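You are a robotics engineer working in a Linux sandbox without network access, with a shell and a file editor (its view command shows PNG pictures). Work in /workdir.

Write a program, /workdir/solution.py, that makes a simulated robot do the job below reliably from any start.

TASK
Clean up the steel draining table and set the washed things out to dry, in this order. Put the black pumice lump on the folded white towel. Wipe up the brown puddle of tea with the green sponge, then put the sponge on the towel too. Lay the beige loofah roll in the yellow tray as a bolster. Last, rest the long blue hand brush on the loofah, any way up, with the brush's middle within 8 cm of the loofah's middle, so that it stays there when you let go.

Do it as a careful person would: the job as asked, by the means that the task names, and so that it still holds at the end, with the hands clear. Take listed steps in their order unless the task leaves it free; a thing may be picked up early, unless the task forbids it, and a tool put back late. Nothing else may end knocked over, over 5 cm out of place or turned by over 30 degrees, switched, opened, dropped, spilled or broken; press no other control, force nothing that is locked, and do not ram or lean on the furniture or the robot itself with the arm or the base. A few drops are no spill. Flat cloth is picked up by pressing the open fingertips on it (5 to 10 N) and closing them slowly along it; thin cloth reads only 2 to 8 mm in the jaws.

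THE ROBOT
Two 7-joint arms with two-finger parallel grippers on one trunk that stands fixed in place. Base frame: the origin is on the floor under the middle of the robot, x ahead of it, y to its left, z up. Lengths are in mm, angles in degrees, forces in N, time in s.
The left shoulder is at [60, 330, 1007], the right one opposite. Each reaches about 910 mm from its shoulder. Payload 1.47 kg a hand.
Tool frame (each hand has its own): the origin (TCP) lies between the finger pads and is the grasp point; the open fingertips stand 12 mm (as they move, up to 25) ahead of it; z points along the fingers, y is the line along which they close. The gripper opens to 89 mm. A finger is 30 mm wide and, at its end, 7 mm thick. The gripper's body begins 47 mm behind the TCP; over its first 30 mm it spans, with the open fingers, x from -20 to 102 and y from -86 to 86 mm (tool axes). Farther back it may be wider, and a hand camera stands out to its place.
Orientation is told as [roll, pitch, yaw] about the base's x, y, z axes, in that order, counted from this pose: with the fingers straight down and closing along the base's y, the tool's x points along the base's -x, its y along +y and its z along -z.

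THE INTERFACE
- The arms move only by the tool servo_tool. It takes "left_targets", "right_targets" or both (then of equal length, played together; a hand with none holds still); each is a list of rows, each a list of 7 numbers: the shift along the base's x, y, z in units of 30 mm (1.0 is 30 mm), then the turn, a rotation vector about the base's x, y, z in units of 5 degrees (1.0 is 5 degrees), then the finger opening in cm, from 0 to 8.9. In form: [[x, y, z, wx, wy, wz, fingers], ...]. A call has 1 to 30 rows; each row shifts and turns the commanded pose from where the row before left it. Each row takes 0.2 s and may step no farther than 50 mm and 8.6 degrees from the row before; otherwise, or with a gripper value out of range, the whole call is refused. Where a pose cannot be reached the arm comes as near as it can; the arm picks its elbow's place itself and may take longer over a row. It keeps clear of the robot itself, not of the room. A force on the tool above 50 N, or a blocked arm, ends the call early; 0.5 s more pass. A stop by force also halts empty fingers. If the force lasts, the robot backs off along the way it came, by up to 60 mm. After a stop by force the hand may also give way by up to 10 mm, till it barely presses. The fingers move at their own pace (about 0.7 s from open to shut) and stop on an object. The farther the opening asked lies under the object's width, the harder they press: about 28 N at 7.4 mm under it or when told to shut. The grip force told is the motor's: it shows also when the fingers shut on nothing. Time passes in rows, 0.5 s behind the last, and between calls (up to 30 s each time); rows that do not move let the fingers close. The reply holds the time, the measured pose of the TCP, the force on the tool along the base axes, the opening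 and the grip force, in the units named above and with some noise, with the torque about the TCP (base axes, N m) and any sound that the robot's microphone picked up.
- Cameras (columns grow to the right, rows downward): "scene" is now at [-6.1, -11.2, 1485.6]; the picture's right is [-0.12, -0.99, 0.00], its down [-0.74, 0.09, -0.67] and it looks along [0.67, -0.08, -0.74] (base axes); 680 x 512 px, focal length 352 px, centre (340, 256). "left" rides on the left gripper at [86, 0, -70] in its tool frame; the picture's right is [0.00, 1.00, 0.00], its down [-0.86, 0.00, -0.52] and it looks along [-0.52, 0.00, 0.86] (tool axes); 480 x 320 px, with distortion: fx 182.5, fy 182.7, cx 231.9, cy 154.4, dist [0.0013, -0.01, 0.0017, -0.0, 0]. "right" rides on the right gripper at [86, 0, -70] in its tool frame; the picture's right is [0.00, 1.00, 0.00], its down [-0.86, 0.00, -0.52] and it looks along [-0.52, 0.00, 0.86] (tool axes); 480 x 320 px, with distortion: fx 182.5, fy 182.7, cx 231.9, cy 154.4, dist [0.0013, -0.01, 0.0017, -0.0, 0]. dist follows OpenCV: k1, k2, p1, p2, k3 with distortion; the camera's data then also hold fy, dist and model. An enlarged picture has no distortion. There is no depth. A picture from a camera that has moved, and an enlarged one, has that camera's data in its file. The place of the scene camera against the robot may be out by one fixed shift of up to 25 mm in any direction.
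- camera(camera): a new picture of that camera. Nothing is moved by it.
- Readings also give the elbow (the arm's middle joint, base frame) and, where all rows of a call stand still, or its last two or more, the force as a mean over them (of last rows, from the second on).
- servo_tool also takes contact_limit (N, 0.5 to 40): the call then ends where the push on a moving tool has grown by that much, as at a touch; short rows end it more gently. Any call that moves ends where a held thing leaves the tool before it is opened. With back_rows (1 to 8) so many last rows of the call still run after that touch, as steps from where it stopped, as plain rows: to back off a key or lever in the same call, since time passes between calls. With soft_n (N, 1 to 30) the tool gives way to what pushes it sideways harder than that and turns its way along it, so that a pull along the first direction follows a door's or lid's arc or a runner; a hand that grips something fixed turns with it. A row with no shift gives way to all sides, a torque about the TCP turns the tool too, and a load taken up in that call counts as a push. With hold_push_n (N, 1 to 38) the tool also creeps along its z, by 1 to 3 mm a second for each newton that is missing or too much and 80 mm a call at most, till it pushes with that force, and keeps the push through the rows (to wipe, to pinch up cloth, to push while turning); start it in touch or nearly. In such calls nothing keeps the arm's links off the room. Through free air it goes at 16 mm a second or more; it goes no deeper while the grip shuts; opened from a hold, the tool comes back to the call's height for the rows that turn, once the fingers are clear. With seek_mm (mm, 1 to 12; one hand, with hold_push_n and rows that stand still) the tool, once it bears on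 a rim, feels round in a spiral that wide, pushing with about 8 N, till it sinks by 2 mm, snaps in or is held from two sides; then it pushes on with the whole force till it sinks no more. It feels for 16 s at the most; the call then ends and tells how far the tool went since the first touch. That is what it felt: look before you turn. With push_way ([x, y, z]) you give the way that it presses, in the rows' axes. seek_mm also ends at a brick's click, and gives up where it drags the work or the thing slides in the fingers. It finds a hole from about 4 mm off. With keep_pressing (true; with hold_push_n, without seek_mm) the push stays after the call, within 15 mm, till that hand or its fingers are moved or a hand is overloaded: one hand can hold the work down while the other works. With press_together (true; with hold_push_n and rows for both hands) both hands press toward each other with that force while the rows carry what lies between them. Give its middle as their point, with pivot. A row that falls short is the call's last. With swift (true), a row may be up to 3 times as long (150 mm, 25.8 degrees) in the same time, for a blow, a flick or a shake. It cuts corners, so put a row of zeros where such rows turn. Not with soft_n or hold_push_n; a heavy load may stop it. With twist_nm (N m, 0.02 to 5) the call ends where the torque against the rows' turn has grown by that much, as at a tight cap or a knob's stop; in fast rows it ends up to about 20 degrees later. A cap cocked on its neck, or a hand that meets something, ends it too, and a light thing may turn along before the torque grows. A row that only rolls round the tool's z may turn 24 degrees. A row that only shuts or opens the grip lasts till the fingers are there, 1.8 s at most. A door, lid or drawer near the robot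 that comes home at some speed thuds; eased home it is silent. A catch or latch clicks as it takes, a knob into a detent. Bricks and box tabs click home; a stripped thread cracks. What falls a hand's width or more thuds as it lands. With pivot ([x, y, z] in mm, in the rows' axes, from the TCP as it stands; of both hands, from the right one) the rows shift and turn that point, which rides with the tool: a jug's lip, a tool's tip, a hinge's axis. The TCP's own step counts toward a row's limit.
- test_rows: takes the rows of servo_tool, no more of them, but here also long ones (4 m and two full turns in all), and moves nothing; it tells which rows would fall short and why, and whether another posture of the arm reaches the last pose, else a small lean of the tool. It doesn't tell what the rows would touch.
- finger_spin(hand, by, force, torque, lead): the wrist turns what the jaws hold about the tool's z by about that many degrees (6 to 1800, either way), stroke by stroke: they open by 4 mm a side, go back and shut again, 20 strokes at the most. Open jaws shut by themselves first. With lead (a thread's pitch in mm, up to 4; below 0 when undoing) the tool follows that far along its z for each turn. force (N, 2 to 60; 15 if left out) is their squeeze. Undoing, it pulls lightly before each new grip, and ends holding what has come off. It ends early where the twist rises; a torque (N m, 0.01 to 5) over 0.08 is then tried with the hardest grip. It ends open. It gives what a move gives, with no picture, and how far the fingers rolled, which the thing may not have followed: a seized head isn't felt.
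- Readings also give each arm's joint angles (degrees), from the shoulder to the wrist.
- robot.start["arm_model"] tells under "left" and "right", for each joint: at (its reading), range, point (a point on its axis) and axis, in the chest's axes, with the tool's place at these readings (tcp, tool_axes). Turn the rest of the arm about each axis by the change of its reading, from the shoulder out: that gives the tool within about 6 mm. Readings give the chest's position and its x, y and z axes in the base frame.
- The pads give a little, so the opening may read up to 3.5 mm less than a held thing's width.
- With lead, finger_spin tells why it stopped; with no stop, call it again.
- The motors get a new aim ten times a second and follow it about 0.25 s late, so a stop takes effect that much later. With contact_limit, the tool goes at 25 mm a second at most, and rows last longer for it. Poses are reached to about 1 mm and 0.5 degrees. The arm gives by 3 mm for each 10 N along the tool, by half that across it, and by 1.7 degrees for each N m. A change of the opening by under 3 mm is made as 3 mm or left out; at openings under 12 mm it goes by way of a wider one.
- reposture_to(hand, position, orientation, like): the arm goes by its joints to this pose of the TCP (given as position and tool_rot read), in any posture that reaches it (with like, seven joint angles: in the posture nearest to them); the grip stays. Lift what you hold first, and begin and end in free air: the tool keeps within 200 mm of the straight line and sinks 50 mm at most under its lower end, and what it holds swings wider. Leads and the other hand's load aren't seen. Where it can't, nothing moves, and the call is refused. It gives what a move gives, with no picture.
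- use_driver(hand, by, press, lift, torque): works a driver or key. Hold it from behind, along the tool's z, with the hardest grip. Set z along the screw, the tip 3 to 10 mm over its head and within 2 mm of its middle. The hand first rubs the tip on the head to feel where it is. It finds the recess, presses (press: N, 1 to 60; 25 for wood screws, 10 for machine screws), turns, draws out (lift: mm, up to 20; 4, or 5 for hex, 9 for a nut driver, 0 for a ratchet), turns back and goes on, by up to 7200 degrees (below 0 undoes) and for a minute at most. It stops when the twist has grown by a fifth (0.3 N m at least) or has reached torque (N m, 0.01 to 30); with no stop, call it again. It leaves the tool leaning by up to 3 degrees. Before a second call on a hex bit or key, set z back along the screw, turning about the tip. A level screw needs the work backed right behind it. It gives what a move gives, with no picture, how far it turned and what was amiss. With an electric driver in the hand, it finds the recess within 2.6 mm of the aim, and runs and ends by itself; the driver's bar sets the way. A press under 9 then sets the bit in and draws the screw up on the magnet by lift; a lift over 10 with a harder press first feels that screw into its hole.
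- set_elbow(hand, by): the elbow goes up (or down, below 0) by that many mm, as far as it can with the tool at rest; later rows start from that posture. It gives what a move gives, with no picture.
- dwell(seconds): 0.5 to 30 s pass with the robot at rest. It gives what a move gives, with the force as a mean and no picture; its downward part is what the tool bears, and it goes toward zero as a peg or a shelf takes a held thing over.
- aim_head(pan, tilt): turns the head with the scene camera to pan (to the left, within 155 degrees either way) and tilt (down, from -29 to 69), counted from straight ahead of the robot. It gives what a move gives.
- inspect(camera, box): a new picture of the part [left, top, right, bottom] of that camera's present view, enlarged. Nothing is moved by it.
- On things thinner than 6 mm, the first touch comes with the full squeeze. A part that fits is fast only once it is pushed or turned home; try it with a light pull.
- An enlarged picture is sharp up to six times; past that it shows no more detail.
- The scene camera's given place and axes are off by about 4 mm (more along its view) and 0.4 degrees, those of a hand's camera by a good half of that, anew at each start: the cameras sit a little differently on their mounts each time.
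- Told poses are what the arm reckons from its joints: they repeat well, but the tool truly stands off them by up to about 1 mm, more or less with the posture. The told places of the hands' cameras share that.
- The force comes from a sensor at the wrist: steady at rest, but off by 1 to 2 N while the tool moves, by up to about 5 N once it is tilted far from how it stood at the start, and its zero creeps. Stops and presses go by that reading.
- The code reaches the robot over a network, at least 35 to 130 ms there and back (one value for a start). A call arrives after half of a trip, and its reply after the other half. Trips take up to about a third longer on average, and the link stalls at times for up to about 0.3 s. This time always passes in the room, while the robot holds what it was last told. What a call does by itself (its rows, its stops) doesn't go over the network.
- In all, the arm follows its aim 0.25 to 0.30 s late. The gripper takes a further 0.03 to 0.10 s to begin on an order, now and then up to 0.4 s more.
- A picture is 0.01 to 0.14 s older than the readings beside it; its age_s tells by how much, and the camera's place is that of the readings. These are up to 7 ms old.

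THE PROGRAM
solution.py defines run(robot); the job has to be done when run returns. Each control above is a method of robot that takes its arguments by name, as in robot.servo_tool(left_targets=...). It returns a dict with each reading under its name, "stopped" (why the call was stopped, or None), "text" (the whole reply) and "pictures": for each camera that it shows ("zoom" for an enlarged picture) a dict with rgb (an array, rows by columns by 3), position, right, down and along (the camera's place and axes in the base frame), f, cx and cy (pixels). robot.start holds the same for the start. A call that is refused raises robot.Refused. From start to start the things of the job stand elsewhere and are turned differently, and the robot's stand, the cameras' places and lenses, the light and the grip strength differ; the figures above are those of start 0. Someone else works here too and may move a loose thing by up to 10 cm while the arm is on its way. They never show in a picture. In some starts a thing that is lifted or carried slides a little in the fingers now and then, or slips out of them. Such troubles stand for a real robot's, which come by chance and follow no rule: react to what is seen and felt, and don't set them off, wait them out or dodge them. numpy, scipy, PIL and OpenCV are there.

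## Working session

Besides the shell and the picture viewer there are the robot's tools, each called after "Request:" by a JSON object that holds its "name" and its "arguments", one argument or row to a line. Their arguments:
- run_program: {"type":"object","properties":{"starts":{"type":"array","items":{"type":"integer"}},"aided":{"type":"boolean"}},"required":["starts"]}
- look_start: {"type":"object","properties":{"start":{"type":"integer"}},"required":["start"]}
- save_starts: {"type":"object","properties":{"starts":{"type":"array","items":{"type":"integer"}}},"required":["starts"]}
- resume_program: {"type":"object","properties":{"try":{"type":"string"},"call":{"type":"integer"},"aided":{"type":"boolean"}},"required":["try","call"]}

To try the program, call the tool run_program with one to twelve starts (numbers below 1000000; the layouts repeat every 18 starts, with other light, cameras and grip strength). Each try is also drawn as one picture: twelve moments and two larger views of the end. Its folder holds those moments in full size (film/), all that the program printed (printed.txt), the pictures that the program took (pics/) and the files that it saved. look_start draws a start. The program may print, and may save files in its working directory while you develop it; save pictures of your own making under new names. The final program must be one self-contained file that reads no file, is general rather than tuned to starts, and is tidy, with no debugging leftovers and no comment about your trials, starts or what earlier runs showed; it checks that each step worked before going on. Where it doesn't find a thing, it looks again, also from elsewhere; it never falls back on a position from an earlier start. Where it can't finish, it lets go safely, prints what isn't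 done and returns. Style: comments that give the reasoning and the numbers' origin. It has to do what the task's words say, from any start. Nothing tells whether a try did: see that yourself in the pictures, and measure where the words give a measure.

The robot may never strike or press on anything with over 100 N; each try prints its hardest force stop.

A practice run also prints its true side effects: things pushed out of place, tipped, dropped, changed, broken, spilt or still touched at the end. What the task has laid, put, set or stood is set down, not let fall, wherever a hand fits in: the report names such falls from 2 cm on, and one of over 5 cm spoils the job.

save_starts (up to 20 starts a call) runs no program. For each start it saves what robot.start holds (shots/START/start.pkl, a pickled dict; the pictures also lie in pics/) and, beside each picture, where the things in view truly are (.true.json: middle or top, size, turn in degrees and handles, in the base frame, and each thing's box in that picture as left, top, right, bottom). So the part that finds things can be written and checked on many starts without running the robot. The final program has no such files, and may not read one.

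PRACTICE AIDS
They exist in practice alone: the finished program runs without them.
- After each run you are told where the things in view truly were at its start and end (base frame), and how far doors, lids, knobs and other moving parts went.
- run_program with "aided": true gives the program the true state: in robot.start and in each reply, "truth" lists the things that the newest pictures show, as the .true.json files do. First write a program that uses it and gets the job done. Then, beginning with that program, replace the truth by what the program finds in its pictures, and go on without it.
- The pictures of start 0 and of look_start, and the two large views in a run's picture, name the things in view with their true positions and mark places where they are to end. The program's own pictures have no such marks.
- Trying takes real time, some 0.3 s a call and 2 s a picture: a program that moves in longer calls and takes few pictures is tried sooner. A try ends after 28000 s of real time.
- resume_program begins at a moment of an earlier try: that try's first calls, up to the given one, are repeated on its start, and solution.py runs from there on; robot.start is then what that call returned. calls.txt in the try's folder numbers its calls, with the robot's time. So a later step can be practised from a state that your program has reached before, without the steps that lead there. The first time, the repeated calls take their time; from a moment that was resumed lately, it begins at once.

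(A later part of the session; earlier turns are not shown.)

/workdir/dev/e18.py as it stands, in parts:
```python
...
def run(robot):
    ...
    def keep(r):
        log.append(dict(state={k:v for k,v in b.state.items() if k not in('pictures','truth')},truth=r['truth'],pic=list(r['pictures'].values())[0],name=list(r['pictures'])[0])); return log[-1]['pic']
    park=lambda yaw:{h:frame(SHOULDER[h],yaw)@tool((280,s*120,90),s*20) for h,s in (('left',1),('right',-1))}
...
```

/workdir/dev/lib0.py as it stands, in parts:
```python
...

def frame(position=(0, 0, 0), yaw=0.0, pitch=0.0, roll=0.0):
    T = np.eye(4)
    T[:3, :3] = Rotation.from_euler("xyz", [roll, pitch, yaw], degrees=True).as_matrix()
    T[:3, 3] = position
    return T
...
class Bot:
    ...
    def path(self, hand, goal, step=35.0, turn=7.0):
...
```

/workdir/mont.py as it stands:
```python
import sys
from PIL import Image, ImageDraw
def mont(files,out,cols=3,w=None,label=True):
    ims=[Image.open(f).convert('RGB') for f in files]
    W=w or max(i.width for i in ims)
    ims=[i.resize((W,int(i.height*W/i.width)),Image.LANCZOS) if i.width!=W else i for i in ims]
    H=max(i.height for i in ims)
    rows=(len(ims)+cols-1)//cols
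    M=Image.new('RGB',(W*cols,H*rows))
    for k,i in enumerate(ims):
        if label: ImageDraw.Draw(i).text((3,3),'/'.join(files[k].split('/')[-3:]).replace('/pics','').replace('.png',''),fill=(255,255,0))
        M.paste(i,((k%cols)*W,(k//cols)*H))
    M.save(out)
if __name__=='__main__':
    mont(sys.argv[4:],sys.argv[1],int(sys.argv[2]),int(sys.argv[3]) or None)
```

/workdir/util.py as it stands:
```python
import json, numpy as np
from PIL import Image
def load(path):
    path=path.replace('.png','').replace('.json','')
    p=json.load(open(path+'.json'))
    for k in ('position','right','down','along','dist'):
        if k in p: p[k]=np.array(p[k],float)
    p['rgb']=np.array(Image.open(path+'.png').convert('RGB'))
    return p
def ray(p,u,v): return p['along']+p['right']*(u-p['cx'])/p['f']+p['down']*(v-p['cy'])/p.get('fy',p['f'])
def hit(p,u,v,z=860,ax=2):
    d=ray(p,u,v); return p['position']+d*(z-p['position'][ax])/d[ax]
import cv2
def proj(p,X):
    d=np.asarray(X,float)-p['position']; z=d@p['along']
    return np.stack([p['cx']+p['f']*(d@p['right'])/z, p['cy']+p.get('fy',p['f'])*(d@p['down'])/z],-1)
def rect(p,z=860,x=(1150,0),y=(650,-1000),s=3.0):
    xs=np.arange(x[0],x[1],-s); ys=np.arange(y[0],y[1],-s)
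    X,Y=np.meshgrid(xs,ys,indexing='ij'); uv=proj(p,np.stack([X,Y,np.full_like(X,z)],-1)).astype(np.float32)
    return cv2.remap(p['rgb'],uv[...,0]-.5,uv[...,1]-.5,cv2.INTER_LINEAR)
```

Request:
{"name": "run_program", "arguments": {
  "starts": [23,24,25,26,27,46,29,30,31],
  "aided": true
}}

```text
start 23: the program ran to its end; ended at 10 s after 6 calls; force stops 0; side effects: none; picture: runs/031_start23/film.png
truly, at the start (base frame, mm): pumice lump middle [560.0, 232.0, 874.0], turned -18.0 degrees; folded hand towel middle [611.0, -250.0, 887.0], turned 180.0 degrees; sponge middle [500.0, -70.0, 876.0]; loofah middle [711.0, 230.0, 891.0], turned 180.0 degrees; pocket finds tray inside top [736.0, 67.0, 864.0], turned 1.0 degrees; hand brush middle [831.0, -101.0, 899.0], turned -172.0 degrees; dosing cup middle [557.0, 300.0, 888.0], turned 180.0 degrees
truly, at the end (base frame, mm): pumice lump middle [560.0, 232.0, 874.0], turned -18.0 degrees; folded hand towel middle [611.0, -250.0, 887.0], turned 180.0 degrees; sponge middle [500.0, -70.0, 876.0]; loofah middle [711.0, 230.0, 891.0], turned 180.0 degrees; pocket finds tray inside top [736.0, 67.0, 864.0], turned 1.0 degrees; hand brush middle [831.0, -101.0, 899.0], turned -172.0 degrees; dosing cup middle [557.0, 300.0, 888.0], turned 180.0 degrees; sensor soap dispenser pump rod middle [877.0, 280.0, 1026.0], slid to -0.0 (shut 0.0, open 13.0); sensor soap dispenser power button middle [843.0, 280.0, 955.0], slid to -0.0 (shut 0.0, open 3.0); pocket finds tray middle [736.0, 67.0, 880.0], turned 1.0 degrees; sensor soap dispenser middle [852.0, 280.0, 938.0], turned -90.0 degrees; laundry soap middle [887.0, 40.0, 878.0], turned -90.0 degrees
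truly, parts that move: sensor soap dispenser pump rod slides from 0 (shut) to 13 (open) mm: -0 at the start, -0 to -0 on the way, -0 at the end; sensor soap dispenser power button slides from 0 (shut) to 3 (open) mm: -0 at the start, -0 to -0 on the way, -0 at the end

start 24: the program ran to its end; ended at 10 s after 6 calls; force stops 0; side effects: none; picture: runs/031_start24/film.png
truly, at the start (base frame, mm): pumice lump middle [593.0, 107.0, 874.0], turned 120.0 degrees; folded hand towel middle [687.0, -247.0, 887.0], turned -172.0 degrees; sponge middle [500.0, -70.0, 876.0]; loofah middle [681.0, 296.0, 891.0], turned 72.0 degrees; pocket finds tray inside top [712.0, 80.0, 864.0], turned -90.0 degrees; hand brush middle [754.0, -92.0, 899.0], turned 6.0 degrees; dosing cup middle [568.0, 300.0, 888.0], turned 180.0 degrees
truly, at the end (base frame, mm): pumice lump middle [593.0, 107.0, 874.0], turned 120.0 degrees; folded hand towel middle [687.0, -247.0, 887.0], turned -172.0 degrees; sponge middle [500.0, -70.0, 876.0]; loofah middle [681.0, 296.0, 891.0], turned 72.0 degrees; pocket finds tray inside top [712.0, 80.0, 864.0], turned -90.0 degrees; hand brush middle [754.0, -92.0, 899.0], turned 6.0 degrees; dosing cup middle [568.0, 300.0, 888.0], turned 180.0 degrees; pocket finds tray middle [712.0, 80.0, 880.0], turned -90.0 degrees; sensor soap dispenser power button middle [854.0, 280.0, 955.0], slid to -0.0 (shut 0.0, open 3.0); sensor soap dispenser pump rod middle [888.0, 280.0, 1026.0], slid to -0.0 (shut 0.0, open 13.0); sensor soap dispenser middle [863.0, 280.0, 938.0], turned -90.0 degrees; laundry soap middle [898.0, 40.0, 878.0], turned -90.0 degrees
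truly, parts that move: sensor soap dispenser power button slides from 0 (shut) to 3 (open) mm: -0 at the start, -0 to -0 on the way, -0 at the end; sensor soap dispenser pump rod slides from 0 (shut) to 13 (open) mm: -0 at the start, -0 to -0 on the way, -0 at the end

start 25: the program ran to its end; ended at 10 s after 6 calls; force stops 0; side effects: none; picture: runs/031_start25/film.png
truly, at the start (base frame, mm): pumice lump middle [500.0, 266.0, 874.0], turned 157.0 degrees; folded hand towel middle [571.0, -208.0, 887.0], turned -2.0 degrees; sponge middle [550.0, -20.0, 876.0]; loofah middle [690.0, 381.0, 891.0], turned 93.0 degrees; pocket finds tray inside top [729.0, 151.0, 864.0], turned 40.0 degrees; hand brush middle [854.0, -20.0, 899.0], turned 180.0 degrees; dosing cup middle [589.0, 350.0, 888.0], turned 180.0 degrees
truly, at the end (base frame, mm): pumice lump middle [500.0, 266.0, 874.0], turned 157.0 degrees; folded hand towel middle [571.0, -208.0, 887.0], turned -2.0 degrees; sponge middle [550.0, -20.0, 876.0]; loofah middle [690.0, 381.0, 891.0], turned 93.0 degrees; pocket finds tray inside top [729.0, 151.0, 864.0], turned 40.0 degrees; hand brush middle [854.0, -20.0, 899.0], turned 180.0 degrees; pocket finds tray middle [729.0, 151.0, 880.0], turned 40.0 degrees; dosing cup middle [589.0, 350.0, 888.0], turned 180.0 degrees; sensor soap dispenser power button middle [875.0, 330.0, 955.0], slid to -0.0 (shut 0.0, open 3.0); sensor soap dispenser pump rod middle [909.0, 330.0, 1026.0], slid to -0.0 (shut 0.0, open 13.0); sensor soap dispenser middle [884.0, 330.0, 938.0], turned -90.0 degrees; laundry soap middle [919.0, 90.0, 878.0], turned -90.0 degrees
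truly, parts that move: sensor soap dispenser power button slides from 0 (shut) to 3 (open) mm: -0 at the start, -0 to -0 on the way, -0 at the end; sensor soap dispenser pump rod slides from 0 (shut) to 13 (open) mm: -0 at the start, -0 to -0 on the way, -0 at the end

start 26: the program ran to its end; ended at 10 s after 6 calls; force stops 0; side effects: none; picture: runs/031_start26/film.png
truly, at the start (base frame, mm): pumice lump middle [554.0, 175.0, 874.0], turned 89.0 degrees; folded hand towel middle [612.0, -250.0, 887.0], turned 180.0 degrees; sponge middle [500.0, -70.0, 876.0]; loofah middle [654.0, 328.0, 891.0], turned 79.0 degrees; pocket finds tray inside top [678.0, 52.0, 864.0], turned -12.0 degrees; hand brush middle [778.0, -113.0, 899.0], turned 179.0 degrees; dosing cup middle [558.0, 300.0, 888.0], turned 180.0 degrees
truly, at the end (base frame, mm): pumice lump middle [554.0, 175.0, 874.0], turned 89.0 degrees; folded hand towel middle [612.0, -250.0, 887.0], turned 180.0 degrees; sponge middle [500.0, -70.0, 876.0]; loofah middle [654.0, 328.0, 891.0], turned 79.0 degrees; pocket finds tray inside top [678.0, 52.0, 864.0], turned -12.0 degrees; hand brush middle [778.0, -113.0, 899.0], turned 179.0 degrees; dosing cup middle [558.0, 300.0, 888.0], turned 180.0 degrees; sensor soap dispenser pump rod middle [878.0, 280.0, 1026.0], slid to -0.0 (shut 0.0, open 13.0); pocket finds tray middle [678.0, 52.0, 880.0], turned -12.0 degrees; sensor soap dispenser middle [853.0, 280.0, 938.0], turned -90.0 degrees; laundry soap middle [888.0, 40.0, 878.0], turned -90.0 degrees; white vinegar bottle middle [919.0, 179.0, 1454.0], turned -86.0 degrees; cream scourer bottle middle [935.0, 73.0, 1422.0], turned -94.0 degrees; wool wash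 bottle middle [930.0, 299.0, 1439.0], turned -96.0 degrees
truly, parts that move: sensor soap dispenser pump rod slides from 0 (shut) to 13 (open) mm: -0 at the start, -0 to -0 on the way, -0 at the end

start 27: the program ran to its end; ended at 10 s after 6 calls; force stops 0; side effects: none; picture: runs/031_start27/film.png
truly, at the start (base frame, mm): pumice lump middle [547.0, 166.0, 874.0], turned -37.0 degrees; folded hand towel middle [643.0, -270.0, 887.0], turned -164.0 degrees; sponge middle [500.0, -70.0, 876.0]; loofah middle [699.0, 258.0, 891.0], turned -73.0 degrees; pocket finds tray inside top [709.0, 50.0, 864.0], turned 180.0 degrees; hand brush middle [814.0, -70.0, 899.0], turned 180.0 degrees; dosing cup middle [549.0, 300.0, 888.0], turned 180.0 degrees
truly, at the end (base frame, mm): pumice lump middle [547.0, 166.0, 874.0], turned -37.0 degrees; folded hand towel middle [643.0, -270.0, 887.0], turned -164.0 degrees; sponge middle [500.0, -70.0, 876.0]; loofah middle [699.0, 258.0, 891.0], turned -73.0 degrees; pocket finds tray inside top [709.0, 50.0, 864.0], turned 180.0 degrees; hand brush middle [814.0, -70.0, 899.0], turned 180.0 degrees; sensor soap dispenser pump rod middle [869.0, 280.0, 1026.0], slid to -0.0 (shut 0.0, open 13.0); sensor soap dispenser power button middle [835.0, 280.0, 955.0], slid to -0.0 (shut 0.0, open 3.0); dosing cup middle [549.0, 300.0, 888.0], turned 180.0 degrees; pocket finds tray middle [709.0, 50.0, 880.0], turned 180.0 degrees; sensor soap dispenser middle [844.0, 280.0, 938.0], turned -90.0 degrees; laundry soap middle [879.0, 40.0, 878.0], turned -90.0 degrees; white vinegar bottle middle [919.0, 179.0, 1454.0], turned -86.0 degrees; cream scourer bottle middle [935.0, 73.0, 1422.0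], turned -94.0 degrees; wool wash bottle middle [930.0, 299.0, 1439.0], turned -96.0 degrees
truly, parts that move: sensor soap dispenser pump rod slides from 0 (shut) to 13 (open) mm: -0 at the start, -0 to -0 on the way, -0 at the end; sensor soap dispenser power button slides from 0 (shut) to 3 (open) mm: -0 at the start, -0 to -0 on the way, -0 at the end

start 46: the program ran to its end; ended at 13 s after 7 calls; force stops 0; side effects: none; picture: runs/031_start46/film.png
truly, at the start (base frame, mm): pumice lump middle [569.0, -54.0, 874.0], turned 132.0 degrees; folded hand towel middle [243.0, -549.0, 887.0], turned -130.0 degrees; sponge middle [340.0, -368.0, 876.0]; loofah middle [713.0, -245.0, 891.0], turned 11.0 degrees; pocket finds tray inside top [538.0, -354.0, 864.0], turned -141.0 degrees; hand brush middle [497.0, -713.0, 899.0], turned 90.0 degrees; pocket finds tray middle [538.0, -354.0, 880.0], turned -141.0 degrees; dosing cup middle [640.0, -145.0, 888.0], turned 135.0 degrees
truly, at the end (base frame, mm): pumice lump middle [569.0, -54.0, 874.0], turned 132.0 degrees; folded hand towel middle [243.0, -549.0, 887.0], turned -130.0 degrees; sponge middle [340.0, -368.0, 876.0]; loofah middle [713.0, -245.0, 891.0], turned 11.0 degrees; pocket finds tray inside top [538.0, -354.0, 864.0], turned -141.0 degrees; hand brush middle [497.0, -713.0, 899.0], turned 90.0 degrees; dosing cup middle [640.0, -145.0, 888.0], turned 135.0 degrees; pocket finds tray middle [538.0, -354.0, 880.0], turned -141.0 degrees; sensor soap dispenser power button middle [828.0, -361.0, 955.0], slid to -0.0 (shut 0.0, open 3.0); laundry soap middle [689.0, -562.0, 878.0], turned -135.0 degrees; sensor soap dispenser pump rod middle [852.0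, -385.0, 1026.0], slid to -0.0 (shut 0.0, open 13.0)
truly, parts that move: sensor soap dispenser power button slides from 0 (shut) to 3 (open) mm: -0 at the start, -0 to -0 on the way, -0 at the end; sensor soap dispenser pump rod slides from 0 (shut) to 13 (open) mm: -0 at the start, -0 to -0 on the way, -0 at the end

start 29: the program ran to its end; ended at 10 s after 6 calls; force stops 0; side effects: none; picture: runs/031_start29/film.png
truly, at the start (base frame, mm): pumice lump middle [479.0, 115.0, 874.0], turned 56.0 degrees; folded hand towel middle [645.0, -307.0, 887.0], turned 166.0 degrees; sponge middle [500.0, -120.0, 876.0]; loofah middle [646.0, 272.0, 891.0], turned 85.0 degrees; pocket finds tray inside top [667.0, 55.0, 864.0], turned -167.0 degrees; hand brush middle [820.0, -120.0, 899.0], turned 180.0 degrees; dosing cup middle [555.0, 250.0, 888.0], turned 180.0 degrees; pocket finds tray middle [667.0, 55.0, 880.0], turned -167.0 degrees
truly, at the end (base frame, mm): pumice lump middle [479.0, 115.0, 874.0], turned 56.0 degrees; folded hand towel middle [645.0, -307.0, 887.0], turned 166.0 degrees; sponge middle [500.0, -120.0, 876.0]; loofah middle [646.0, 272.0, 891.0], turned 85.0 degrees; pocket finds tray inside top [667.0, 55.0, 864.0], turned -167.0 degrees; hand brush middle [820.0, -120.0, 899.0], turned 180.0 degrees; dosing cup middle [555.0, 250.0, 888.0], turned 180.0 degrees; sensor soap dispenser pump rod middle [875.0, 230.0, 1026.0], slid to -0.0 (shut 0.0, open 13.0); sensor soap dispenser power button middle [840.0, 230.0, 955.0], slid to -0.0 (shut 0.0, open 3.0); pocket finds tray middle [667.0, 55.0, 880.0], turned -167.0 degrees; sensor soap dispenser middle [849.0, 230.0, 938.0], turned -90.0 degrees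; laundry soap middle [885.0, -10.0, 878.0], turned -90.0 degrees
truly, parts that move: sensor soap dispenser pump rod slides from 0 (shut) to 13 (open) mm: -0 at the start, -0 to -0 on the way, -0 at the end; sensor soap dispenser power button slides from 0 (shut) to 3 (open) mm: -0 at the start, -0 to -0 on the way, -0 at the end

start 30: the program ran to its end; ended at 10 s after 6 calls; force stops 0; side effects: none; picture: runs/031_start30/film.png
truly, at the start (base frame, mm): pumice lump middle [444.0, 264.0, 874.0], turned 44.0 degrees; folded hand towel middle [677.0, -280.0, 887.0], turned -89.0 degrees; sponge middle [500.0, -120.0, 876.0]; loofah middle [655.0, 255.0, 891.0], turned 74.0 degrees; pocket finds tray inside top [706.0, 22.0, 864.0], turned -10.0 degrees; hand brush middle [806.0, -120.0, 899.0], turned 180.0 degrees; dosing cup middle [541.0, 250.0, 888.0], turned 180.0 degrees
truly, at the end (base frame, mm): pumice lump middle [444.0, 264.0, 874.0], turned 44.0 degrees; folded hand towel middle [677.0, -280.0, 887.0], turned -89.0 degrees; sponge middle [500.0, -120.0, 876.0]; loofah middle [655.0, 255.0, 891.0], turned 74.0 degrees; pocket finds tray inside top [706.0, 22.0, 864.0], turned -10.0 degrees; hand brush middle [806.0, -120.0, 899.0], turned 180.0 degrees; sensor soap dispenser pump rod middle [861.0, 230.0, 1026.0], slid to -0.0 (shut 0.0, open 13.0); sensor soap dispenser power button middle [827.0, 230.0, 955.0], slid to -0.0 (shut 0.0, open 3.0); dosing cup middle [541.0, 250.0, 888.0], turned 180.0 degrees; sensor soap dispenser middle [836.0, 230.0, 938.0], turned -90.0 degrees; pocket finds tray middle [706.0, 22.0, 880.0], turned -10.0 degrees; laundry soap middle [871.0, -10.0, 878.0], turned -90.0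 degrees; wool wash bottle middle [930.0, 249.0, 1439.0], turned -96.0 degrees; white vinegar bottle middle [919.0, 129.0, 1454.0], turned -86.0 degrees; colour wash bottle middle [913.0, -117.0, 1459.0], turned -88.0 degrees
truly, parts that move: sensor soap dispenser pump rod slides from 0 (shut) to 13 (open) mm: -0 at the start, -0 to -0 on the way, -0 at the end; sensor soap dispenser power button slides from 0 (shut) to 3 (open) mm: -0 at the start, -0 to -0 on the way, -0 at the end

start 31: the program ran to its end; ended at 10 s after 6 calls; force stops 0; side effects: none; picture: runs/031_start31/film.png
truly, at the start (base frame, mm): pumice lump middle [444.0, 289.0, 874.0], turned -61.0 degrees; folded hand towel middle [570.0, -250.0, 887.0], turned 180.0 degrees; sponge middle [500.0, -70.0, 876.0]; loofah middle [664.0, 321.0, 891.0], turned 77.0 degrees; pocket finds tray inside top [660.0, 80.0, 864.0], turned -90.0 degrees; hand brush middle [781.0, -70.0, 899.0], turned 180.0 degrees; dosing cup middle [516.0, 300.0, 888.0], turned 180.0 degrees; pocket finds tray middle [660.0, 80.0, 880.0], turned -90.0 degrees
truly, at the end (base frame, mm): pumice lump middle [444.0, 289.0, 874.0], turned -61.0 degrees; folded hand towel middle [570.0, -250.0, 887.0], turned 180.0 degrees; sponge middle [500.0, -70.0, 876.0]; loofah middle [664.0, 321.0, 891.0], turned 77.0 degrees; pocket finds tray inside top [660.0, 80.0, 864.0], turned -90.0 degrees; hand brush middle [781.0, -70.0, 899.0], turned 180.0 degrees; sensor soap dispenser pump rod middle [836.0, 280.0, 1026.0], slid to -0.0 (shut 0.0, open 13.0); sensor soap dispenser power button middle [802.0, 280.0, 955.0], slid to -0.0 (shut 0.0, open 3.0); pocket finds tray middle [660.0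, 80.0, 880.0], turned -90.0 degrees; sensor soap dispenser middle [811.0, 280.0, 938.0], turned -90.0 degrees; dosing cup middle [516.0, 300.0, 888.0], turned 180.0 degrees; laundry soap middle [846.0, 40.0, 878.0], turned -90.0 degrees; white vinegar bottle middle [919.0, 179.0, 1454.0], turned -86.0 degrees; cream scourer bottle middle [935.0, 73.0, 1422.0], turned -94.0 degrees; wool wash bottle middle [930.0, 299.0, 1439.0], turned -96.0 degrees
truly, parts that move: sensor soap dispenser pump rod slides from 0 (shut) to 13 (open) mm: -0 at the start, -0 to -0 on the way, -0 at the end; sensor soap dispenser power button slides from 0 (shut) to 3 (open) mm: -0 at the start, -0 to -0 on the way, -0 at the end
```

```bash
cd /workdir && F=""; for s in 23 25 46 29 30; do F="$F $(ls runs/031_start$s/pics/*.png | grep -v 000_)"; done; python mont.py v/a.png 4 500 $F
```

```text
(no output)
```

View /workdir/v/a.png

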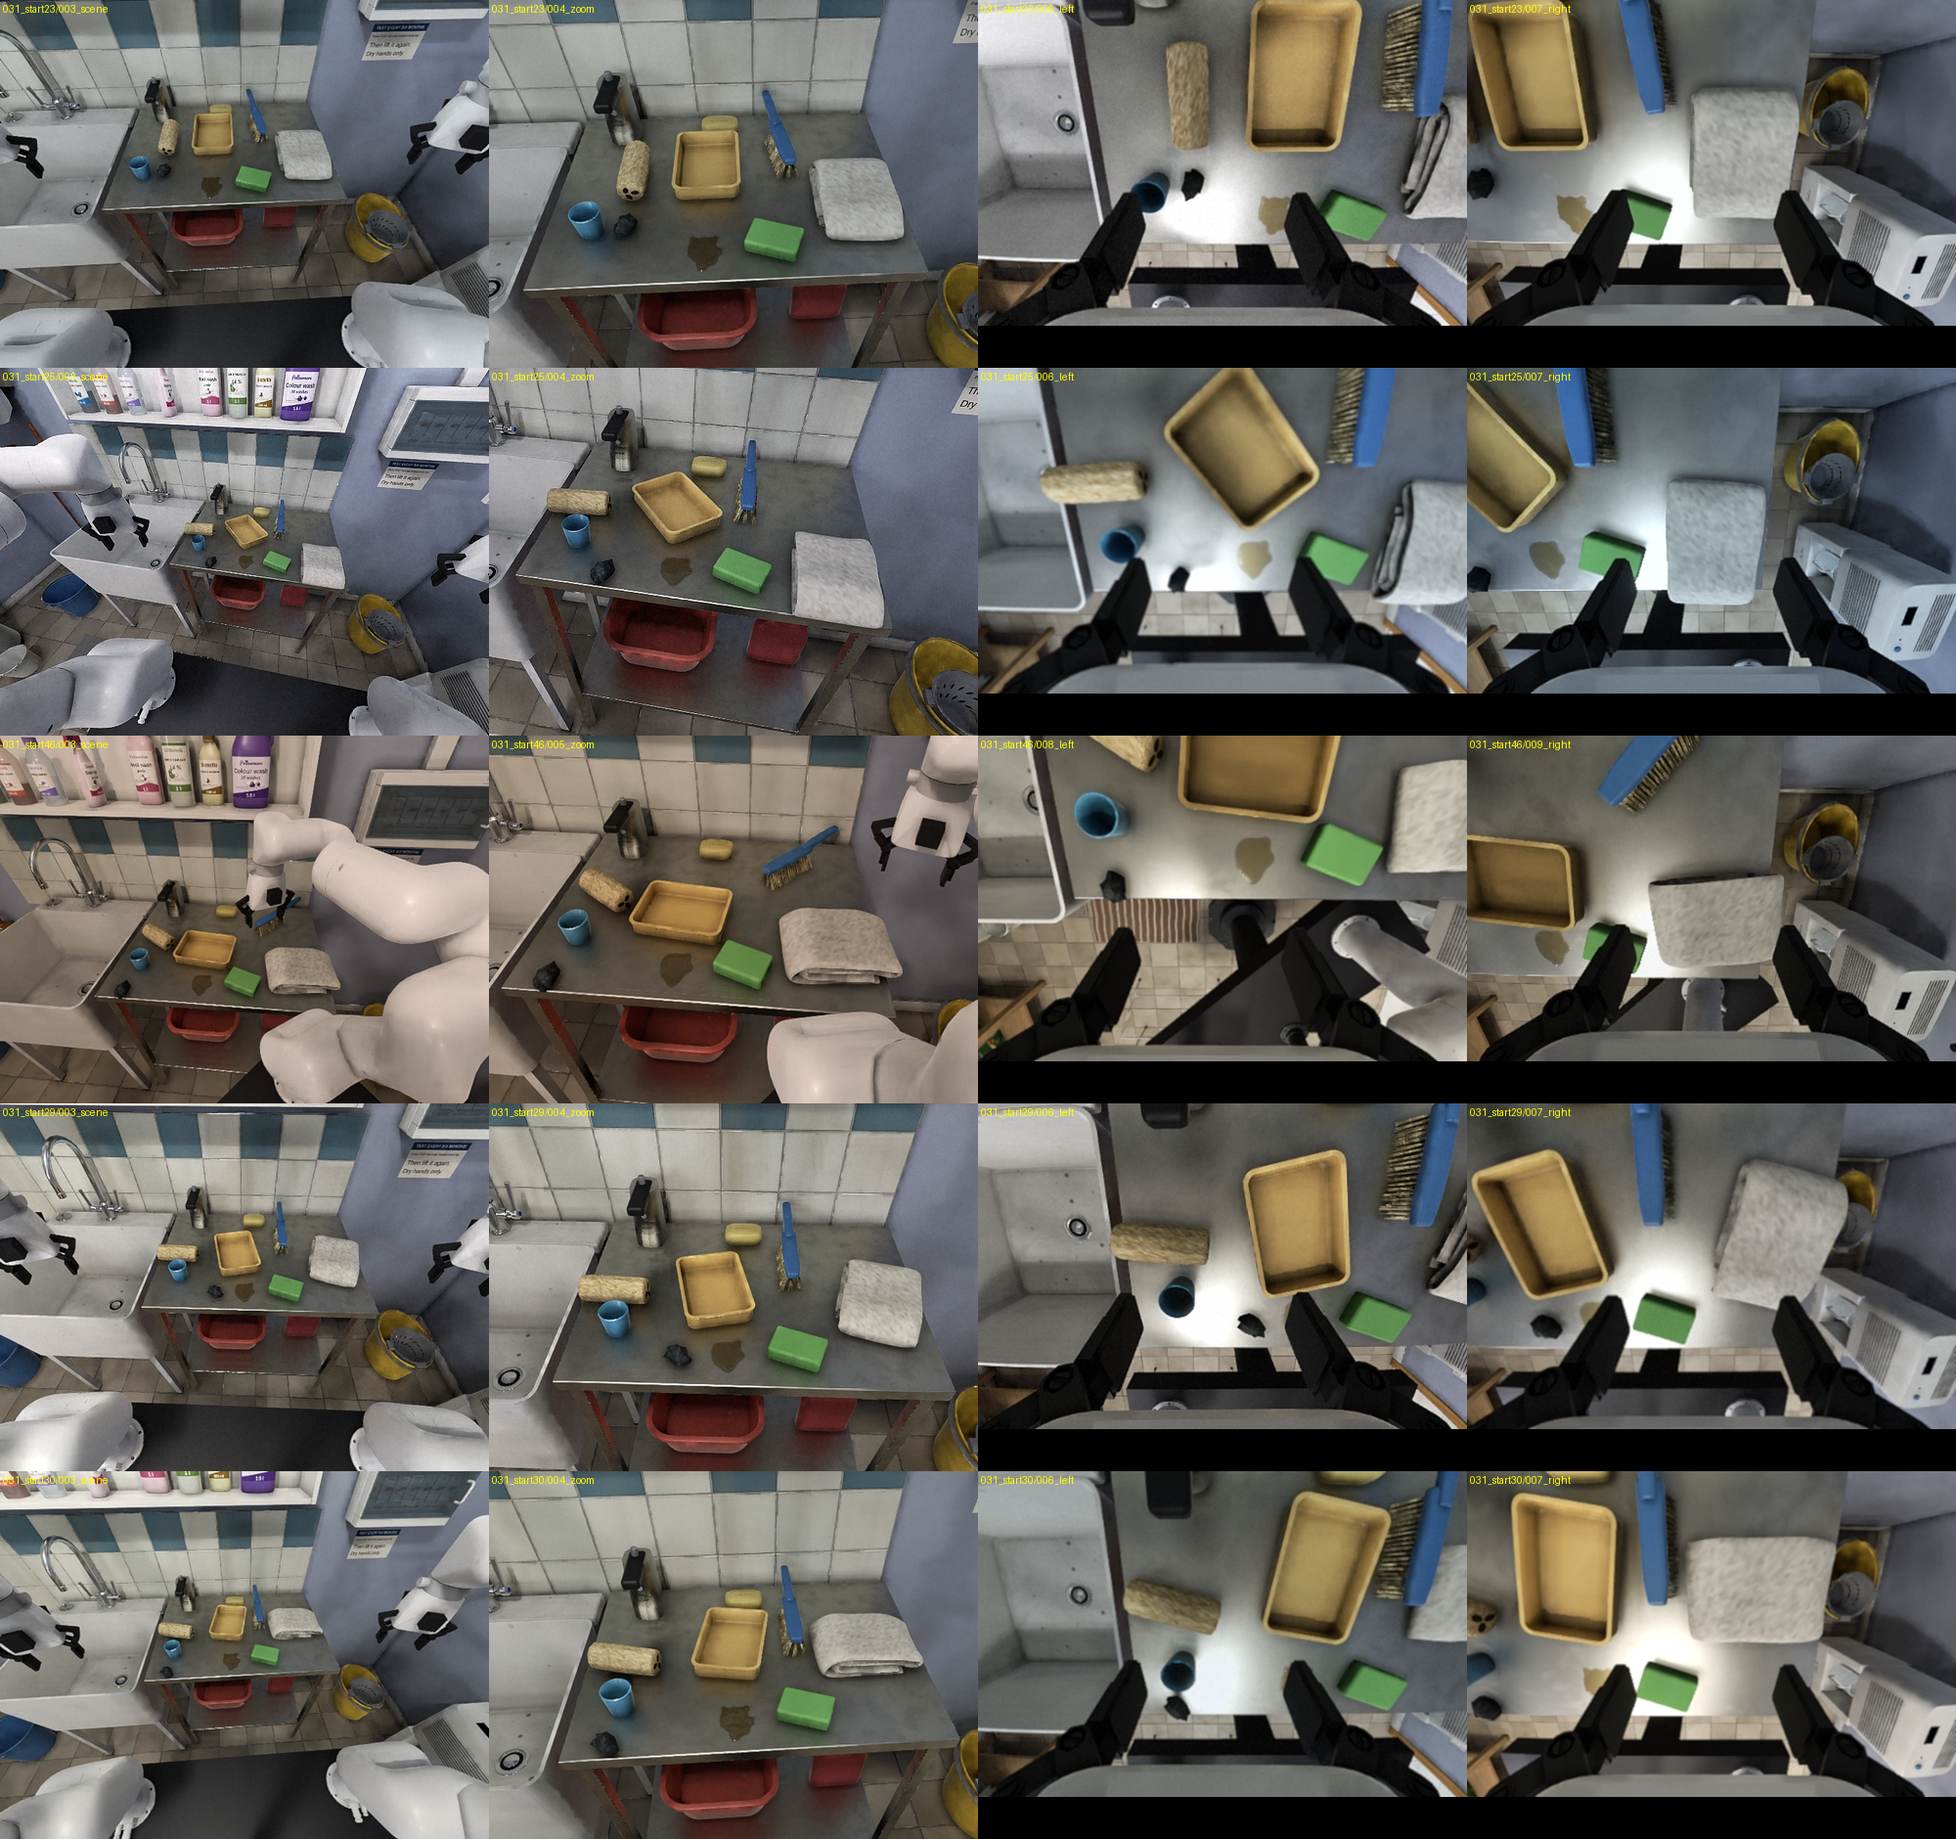

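```bash
mkdir -p /workdir/src && cd /workdir && cat > dev/data.py <<'E'
import pickle,glob,json,numpy as np
def runs():
    out=[]
    for d in sorted(glob.glob('/workdir/runs/03[0-9]_start*/log.pkl')):
        L=pickle.load(open(d,'rb')); L['name']=d.split('/')[-2]; out.append(L)
    return out
KEY={'pumice l':'pumice','folded h':'towel','sponge':'sponge','loofah':'loofah','hand bru':'brush','dosing c':'cup','laundry ':'soap'}
def things(truths):
    T={}
    for t in truths:
        n=t['name']
        if n.startswith('pocket finds tray'): 
            c=list(t.get('top',t.get('centre'))); c[2]=880; T['tray']=(c,t['yaw'])
        elif n=='sensor soap dispenser': T['dispenser']=(t['centre'],t['yaw'])
        elif n[:8] in KEY:
            if n=='sponge':
                C=np.array(t['corners']); e=[C[1]-C[0],C[2]-C[1]]; e=max(e,key=np.linalg.norm); T['sponge']=(t['centre'],np.degrees(np.arctan2(e[1],e[0])))
            else: T[KEY[n[:8]]]=(t['centre'],t['yaw'])
    return T
def alltruth(L):
    return things(list(L['start']['truth'])+[t for e in L['log'] for t in e['truth']])
E
cat > dev/c1.py <<'E'
import sys; sys.path.insert(0,'/workdir'); sys.path.insert(0,'/workdir/dev')
import data,util,numpy as np,cv2
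from lib0 import frame
def wb(rgb):
    L=np.log(cv2.GaussianBlur(rgb.astype(np.float32),(0,0),0.8)+8)
    c=np.dstack([L[...,0]-L[...,1],L[...,2]-L[...,1]])
    ok=(L[...,1]>np.log(70))&(L.max(2)<np.log(245))
    s=c[ok][::7]; m=np.median(s,0)
    for r in (.2,.1,.05,.05,.04): m=s[np.linalg.norm(s-m,axis=1)<r].mean(0)
    return c-m,L,m
S={'sponge':[(x,y,16) for x in(-35,35) for y in(-20,20)],'loofah':[(x,y,20) for x in(-50,50) for y in(-10,10)],'tray':[(x,y,10) for x in(-80,80) for y in(-50,50)],
'cup':[(x,y,15) for x in(-14,14) for y in(-14,14)],'soap':[(x,y,15) for x in(-30,30) for y in(-15,15)],'pumice':[(x,y,5) for x in(-7,7) for y in(-7,7)],'brush':[(x,y,24) for x in(20,120) for y in(-6,6)],'towel':[(x,y,25) for x in(-60,60) for y in(-50,50)]}
R=data.runs(); res={}
for L in R:
    T=data.alltruth(L)
    ms=[]
    for e in L['log'][2:]+[dict(name=n,pic=p) for n,p in L['start']['pictures'].items()]:
        if e['name'] not in('left','right'): continue
        p=e['pic']; c,G,m=wb(p['rgb']); ms.append(m.round(2))
        for n,P in S.items():
            if n not in T: continue
            F=frame(T[n][0],T[n][1]); X=np.array(P)@F[:3,:3].T+F[:3,3]
            if ((X-p['position'])@p['along']).min()<50: continue
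            uv=util.proj(p,X)
            if uv.min()<0 or uv[:,0].max()>480 or uv[:,1].max()>190: continue
            M=np.zeros(c.shape[:2],np.uint8); cv2.fillConvexPoly(M,cv2.convexHull(uv.astype(np.int32)),1)
            res.setdefault(n,[]).append(np.c_[c[M>0],np.exp(G[M>0][:,1])-8])
    print(L['name'],wb(L['log'][1]['pic']['rgb'])[2].round(2),ms)
import matplotlib; matplotlib.use('Agg'); import matplotlib.pyplot as plt
fig,ax=plt.subplots(1,2,figsize=(16,8))
for n,v in res.items():
    X=np.concatenate([x[np.random.choice(len(x),30)] for x in v]); ax[0].plot(X[:,0],X[:,1],'.',ms=2,label=n); ax[1].plot(X[:,1],X[:,2],'.',ms=2)
    print(n,len(v),np.percentile(X,[5,50,95],axis=0).T.round(2).tolist())
ax[0].legend(markerscale=8); ax[0].grid(); plt.tight_layout(); plt.savefig('v/a.png',dpi=80)
E
python dev/c1.py
```

```text
030_start18 [-0.04 -0.05] [array([-0.04, -0.  ], dtype=float32), array([-0.  , -0.03], dtype=float32), array([-0.01, -0.03], dtype=float32), array([-0.04, -0.  ], dtype=float32)]
030_start19 [-0.01 -0.02] [array([-0.09,  0.04], dtype=float32), array([-0.04,  0.05], dtype=float32), array([-0.04,  0.  ], dtype=float32), array([-0.09,  0.04], dtype=float32)]
030_start20 [ 0.02 -0.03] [array([ 0.03, -0.02], dtype=float32), array([-0.  , -0.01], dtype=float32), array([-0.  , -0.01], dtype=float32), array([ 0.03, -0.03], dtype=float32)]
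030_start21 [-0.02  0.01] [array([-0.07,  0.04], dtype=float32), array([-0.03,  0.03], dtype=float32), array([-0.03,  0.03], dtype=float32), array([-0.06,  0.03], dtype=float32)]
030_start22 [-0.04 -0.01] [array([-0.01, -0.01], dtype=float32), array([-0.,  0.], dtype=float32), array([-0.  , -0.02], dtype=float32), array([-0.01, -0.  ], dtype=float32)]
030_start28 [-0.01  0.01] [array([-0.02, -0.01], dtype=float32), array([ 0.01, -0.03], dtype=float32), array([ 0.01, -0.02], dtype=float32), array([ 0.02, -0.07], dtype=float32)]
031_start23 [-0.02 -0.02] [array([-0.  , -0.01], dtype=float32), array([-0.02, -0.  ], dtype=float32), array([-0.01, -0.02], dtype=float32), array([ 0., -0.], dtype=float32)]
031_start24 [-0.01 -0.03] [array([-0.04,  0.02], dtype=float32), array([-0.02, -0.01], dtype=float32), array([-0.01, -0.02], dtype=float32), array([-0.03,  0.03], dtype=float32)]
031_start25 [ 0. -0.] [array([-0.05,  0.02], dtype=float32), array([-0.09,  0.05], dtype=float32), array([-0.09,  0.04], dtype=float32), array([-0.04,  0.03], dtype=float32)]
031_start26 [-0.05  0.01] [array([-0.05,  0.04], dtype=float32), array([-0.06,  0.04], dtype=float32), array([-0.06,  0.03], dtype=float32), array([-0.04,  0.04], dtype=float32)]
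031_start27 [-0.04  0.02] [array([-0.09,  0.06], dtype=float32), array([-0.04,  0.03], dtype=float32), array([-0.04,  0.03], dtype=float32), array([-0.09,  0.06], dtype=float32)]
031_start29 [ 0.01 -0.06] [array([ 0.01, -0.05], dtype=float32), array([ 0.01, -0.04], dtype=float32), array([ 0.01, -0.04], dtype=float32), array([ 0.02, -0.04], dtype=float32)]
031_start30 [ 0.01 -0.06] [array([-0.03, -0.03], dtype=float32), array([ 0.02, -0.06], dtype=float32), array([ 0.03, -0.07], dtype=float32), array([-0.02, -0.02], dtype=float32)]
031_start31 [-0.06  0.03] [array([-0.04,  0.02], dtype=float32), array([-0.06,  0.04], dtype=float32), array([-0.05,  0.03], dtype=float32), array([-0.03,  0.03], dtype=float32)]
031_start46 [ 0.1  -0.12] [array([ 0.03, -0.09], dtype=float32), array([ 0.02, -0.07], dtype=float32), array([ 0.02, -0.08], dtype=float32), array([ 0.03, -0.1 ], dtype=float32)]Traceback (most recent call last):
  File "/workdir/dev/c1.py", line 29, in <module>
    import matplotlib; matplotlib.use('Agg'); import matplotlib.pyplot as plt
    ^^^^^^^^^^^^^^^^^
ModuleNotFoundError: No module named 'matplotlib'
```

```bash
cd /workdir && python - <<'E'
s=open('dev/c1.py').read()
s=s[:s.index('import matplotlib')].replace("    print(L['name'],wb","    0 and print(L['name'],wb")+'''
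im=np.full((800,1600,3),255,np.uint8)
col={'sponge':(0,160,0),'loofah':(255,0,0),'tray':(255,170,0),'cup':(0,200,255),'soap':(160,0,200),'pumice':(0,0,0),'brush':(0,0,255),'towel':(140,140,140)}
for g in np.arange(-1.5,1.01,.25):
    cv2.line(im,(int(480+g*320),0),(int(480+g*320),800),(220,220,220)); cv2.line(im,(0,int(320-g*320)),(1600,int(320-g*320)),(220,220,220)); cv2.putText(im,'%.2f'%g,(int(480+g*320),795),0,.4,(0,0,0)); cv2.putText(im,'%.2f'%g,(0,int(320-g*320)),0,.4,(0,0,0))
for n,v in res.items():
    X=np.concatenate([x[np.random.choice(len(x),30)] for x in v])
    for a,b,g in X: cv2.circle(im,(int(480+a*320),int(320-b*320)),1,col[n],-1); cv2.circle(im,(int(820+g*3),int(320-b*320)),1,col[n],-1)
    print(n,len(v),np.percentile(X,[5,50,95],axis=0).T.round(2).tolist())
cv2.imwrite('v/a.png',im[...,::-1])
'''
open('dev/c1.py','w').write(s)
E
python dev/c1.py
```

```text
cup 24 [[-0.76, -0.66, -0.32], [0.18, 0.3, 0.39], [17.88, 46.82, 113.21]]
pumice 34 [[-0.11, -0.07, -0.04], [0.02, 0.06, 0.1], [17.74, 33.24, 54.3]]
sponge 29 [[-0.42, -0.4, -0.38], [-0.5, -0.48, -0.45], [134.11, 159.03, 188.94]]
towel 9 [[0.0, 0.01, 0.02], [-0.05, -0.01, 0.0], [136.3, 161.17, 183.58]]
loofah 11 [[0.09, 0.11, 0.14], [-0.3, -0.24, -0.2], [95.31, 143.18, 183.78]]
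tray 15 [[0.14, 0.18, 0.24], [-0.5, -0.42, -0.37], [53.85, 138.94, 179.89]]
brush 13 [[-0.47, -0.42, -0.03], [0.05, 0.38, 0.42], [73.82, 97.78, 114.95]]
```

View /workdir/v/a.png

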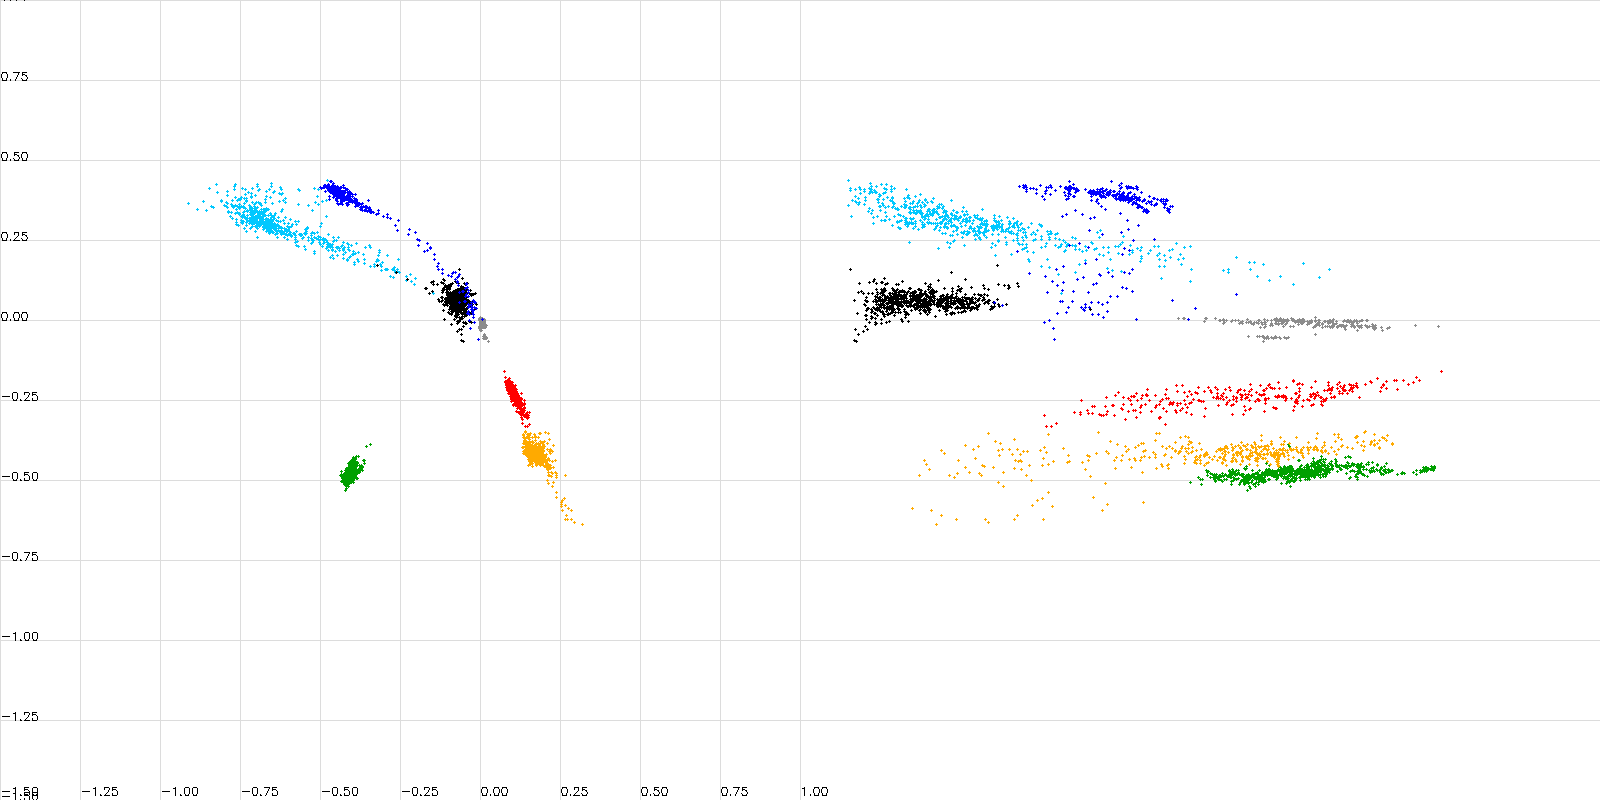

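```bash
cd /workdir && ls runs/018_start13/pics runs/008_start13/pics | tr '\n' ' '; cat > dev/c2.py <<'E'
import sys; sys.path.insert(0,'/workdir')
import util,numpy as np,cv2
def wb(rgb):
    L=np.log(cv2.GaussianBlur(rgb.astype(np.float32),(0,0),0.8)+8)
    c=np.dstack([L[...,0]-L[...,1],L[...,2]-L[...,1]])
    ok=(L[...,1]>np.log(70))&(L.max(2)<np.log(245))
    s=c[ok][::7]; m=np.zeros(2)
    for r in (.25,.15,.1,.05,.05,.04): m=np.median(s[np.linalg.norm(s-m,axis=1)<r],0)
    return c-m,L,m
rows=[]
for f in sys.argv[1:]:
    p=util.load(f); c,L,m=wb(p['rgb']); print(m)
    sat=np.linalg.norm(c,axis=2); hue=np.degrees(np.arctan2(c[...,0],-c[...,1]))
    A=cv2.applyColorMap(np.clip(sat/.6*255,0,255).astype(np.uint8),cv2.COLORMAP_TURBO)
    B=cv2.applyColorMap(np.clip(hue/40*255,0,255).astype(np.uint8),cv2.COLORMAP_TURBO)*(sat>.1)[...,None].astype(np.uint8)
    r=np.hstack([p['rgb'][...,::-1],A,B]); rows.append(cv2.resize(r,(1920,int(1920*r.shape[0]/r.shape[1]))))
cv2.imwrite('v/a.png',np.vstack(rows))
E
python dev/c2.py runs/031_start46/pics/005_zoom.png runs/031_start23/pics/004_zoom.png $(ls runs/018_start13/pics/*left.png | tail -1) runs/028_start13/pics/070_left.png
```

```text
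runs/008_start13/pics: 106_right.json 106_right.png 115_right.json 115_right.png 117_right.json 117_right.png 119_right.json 119_right.png  runs/018_start13/pics: 020_left.json 020_left.png 027_left.json 027_left.png 030_left.json 030_left.png 032_left.json 032_left.png 035_left.json 035_left.png 037_left.json 037_left.png 040_left.json 040_left.png 050_right.json 050_right.png [ 0.09761763 -0.12159157]
[-0.01950073 -0.0239687 ]
[-0.0343473   0.00473833]
[-0.03640199  0.01097631]
```

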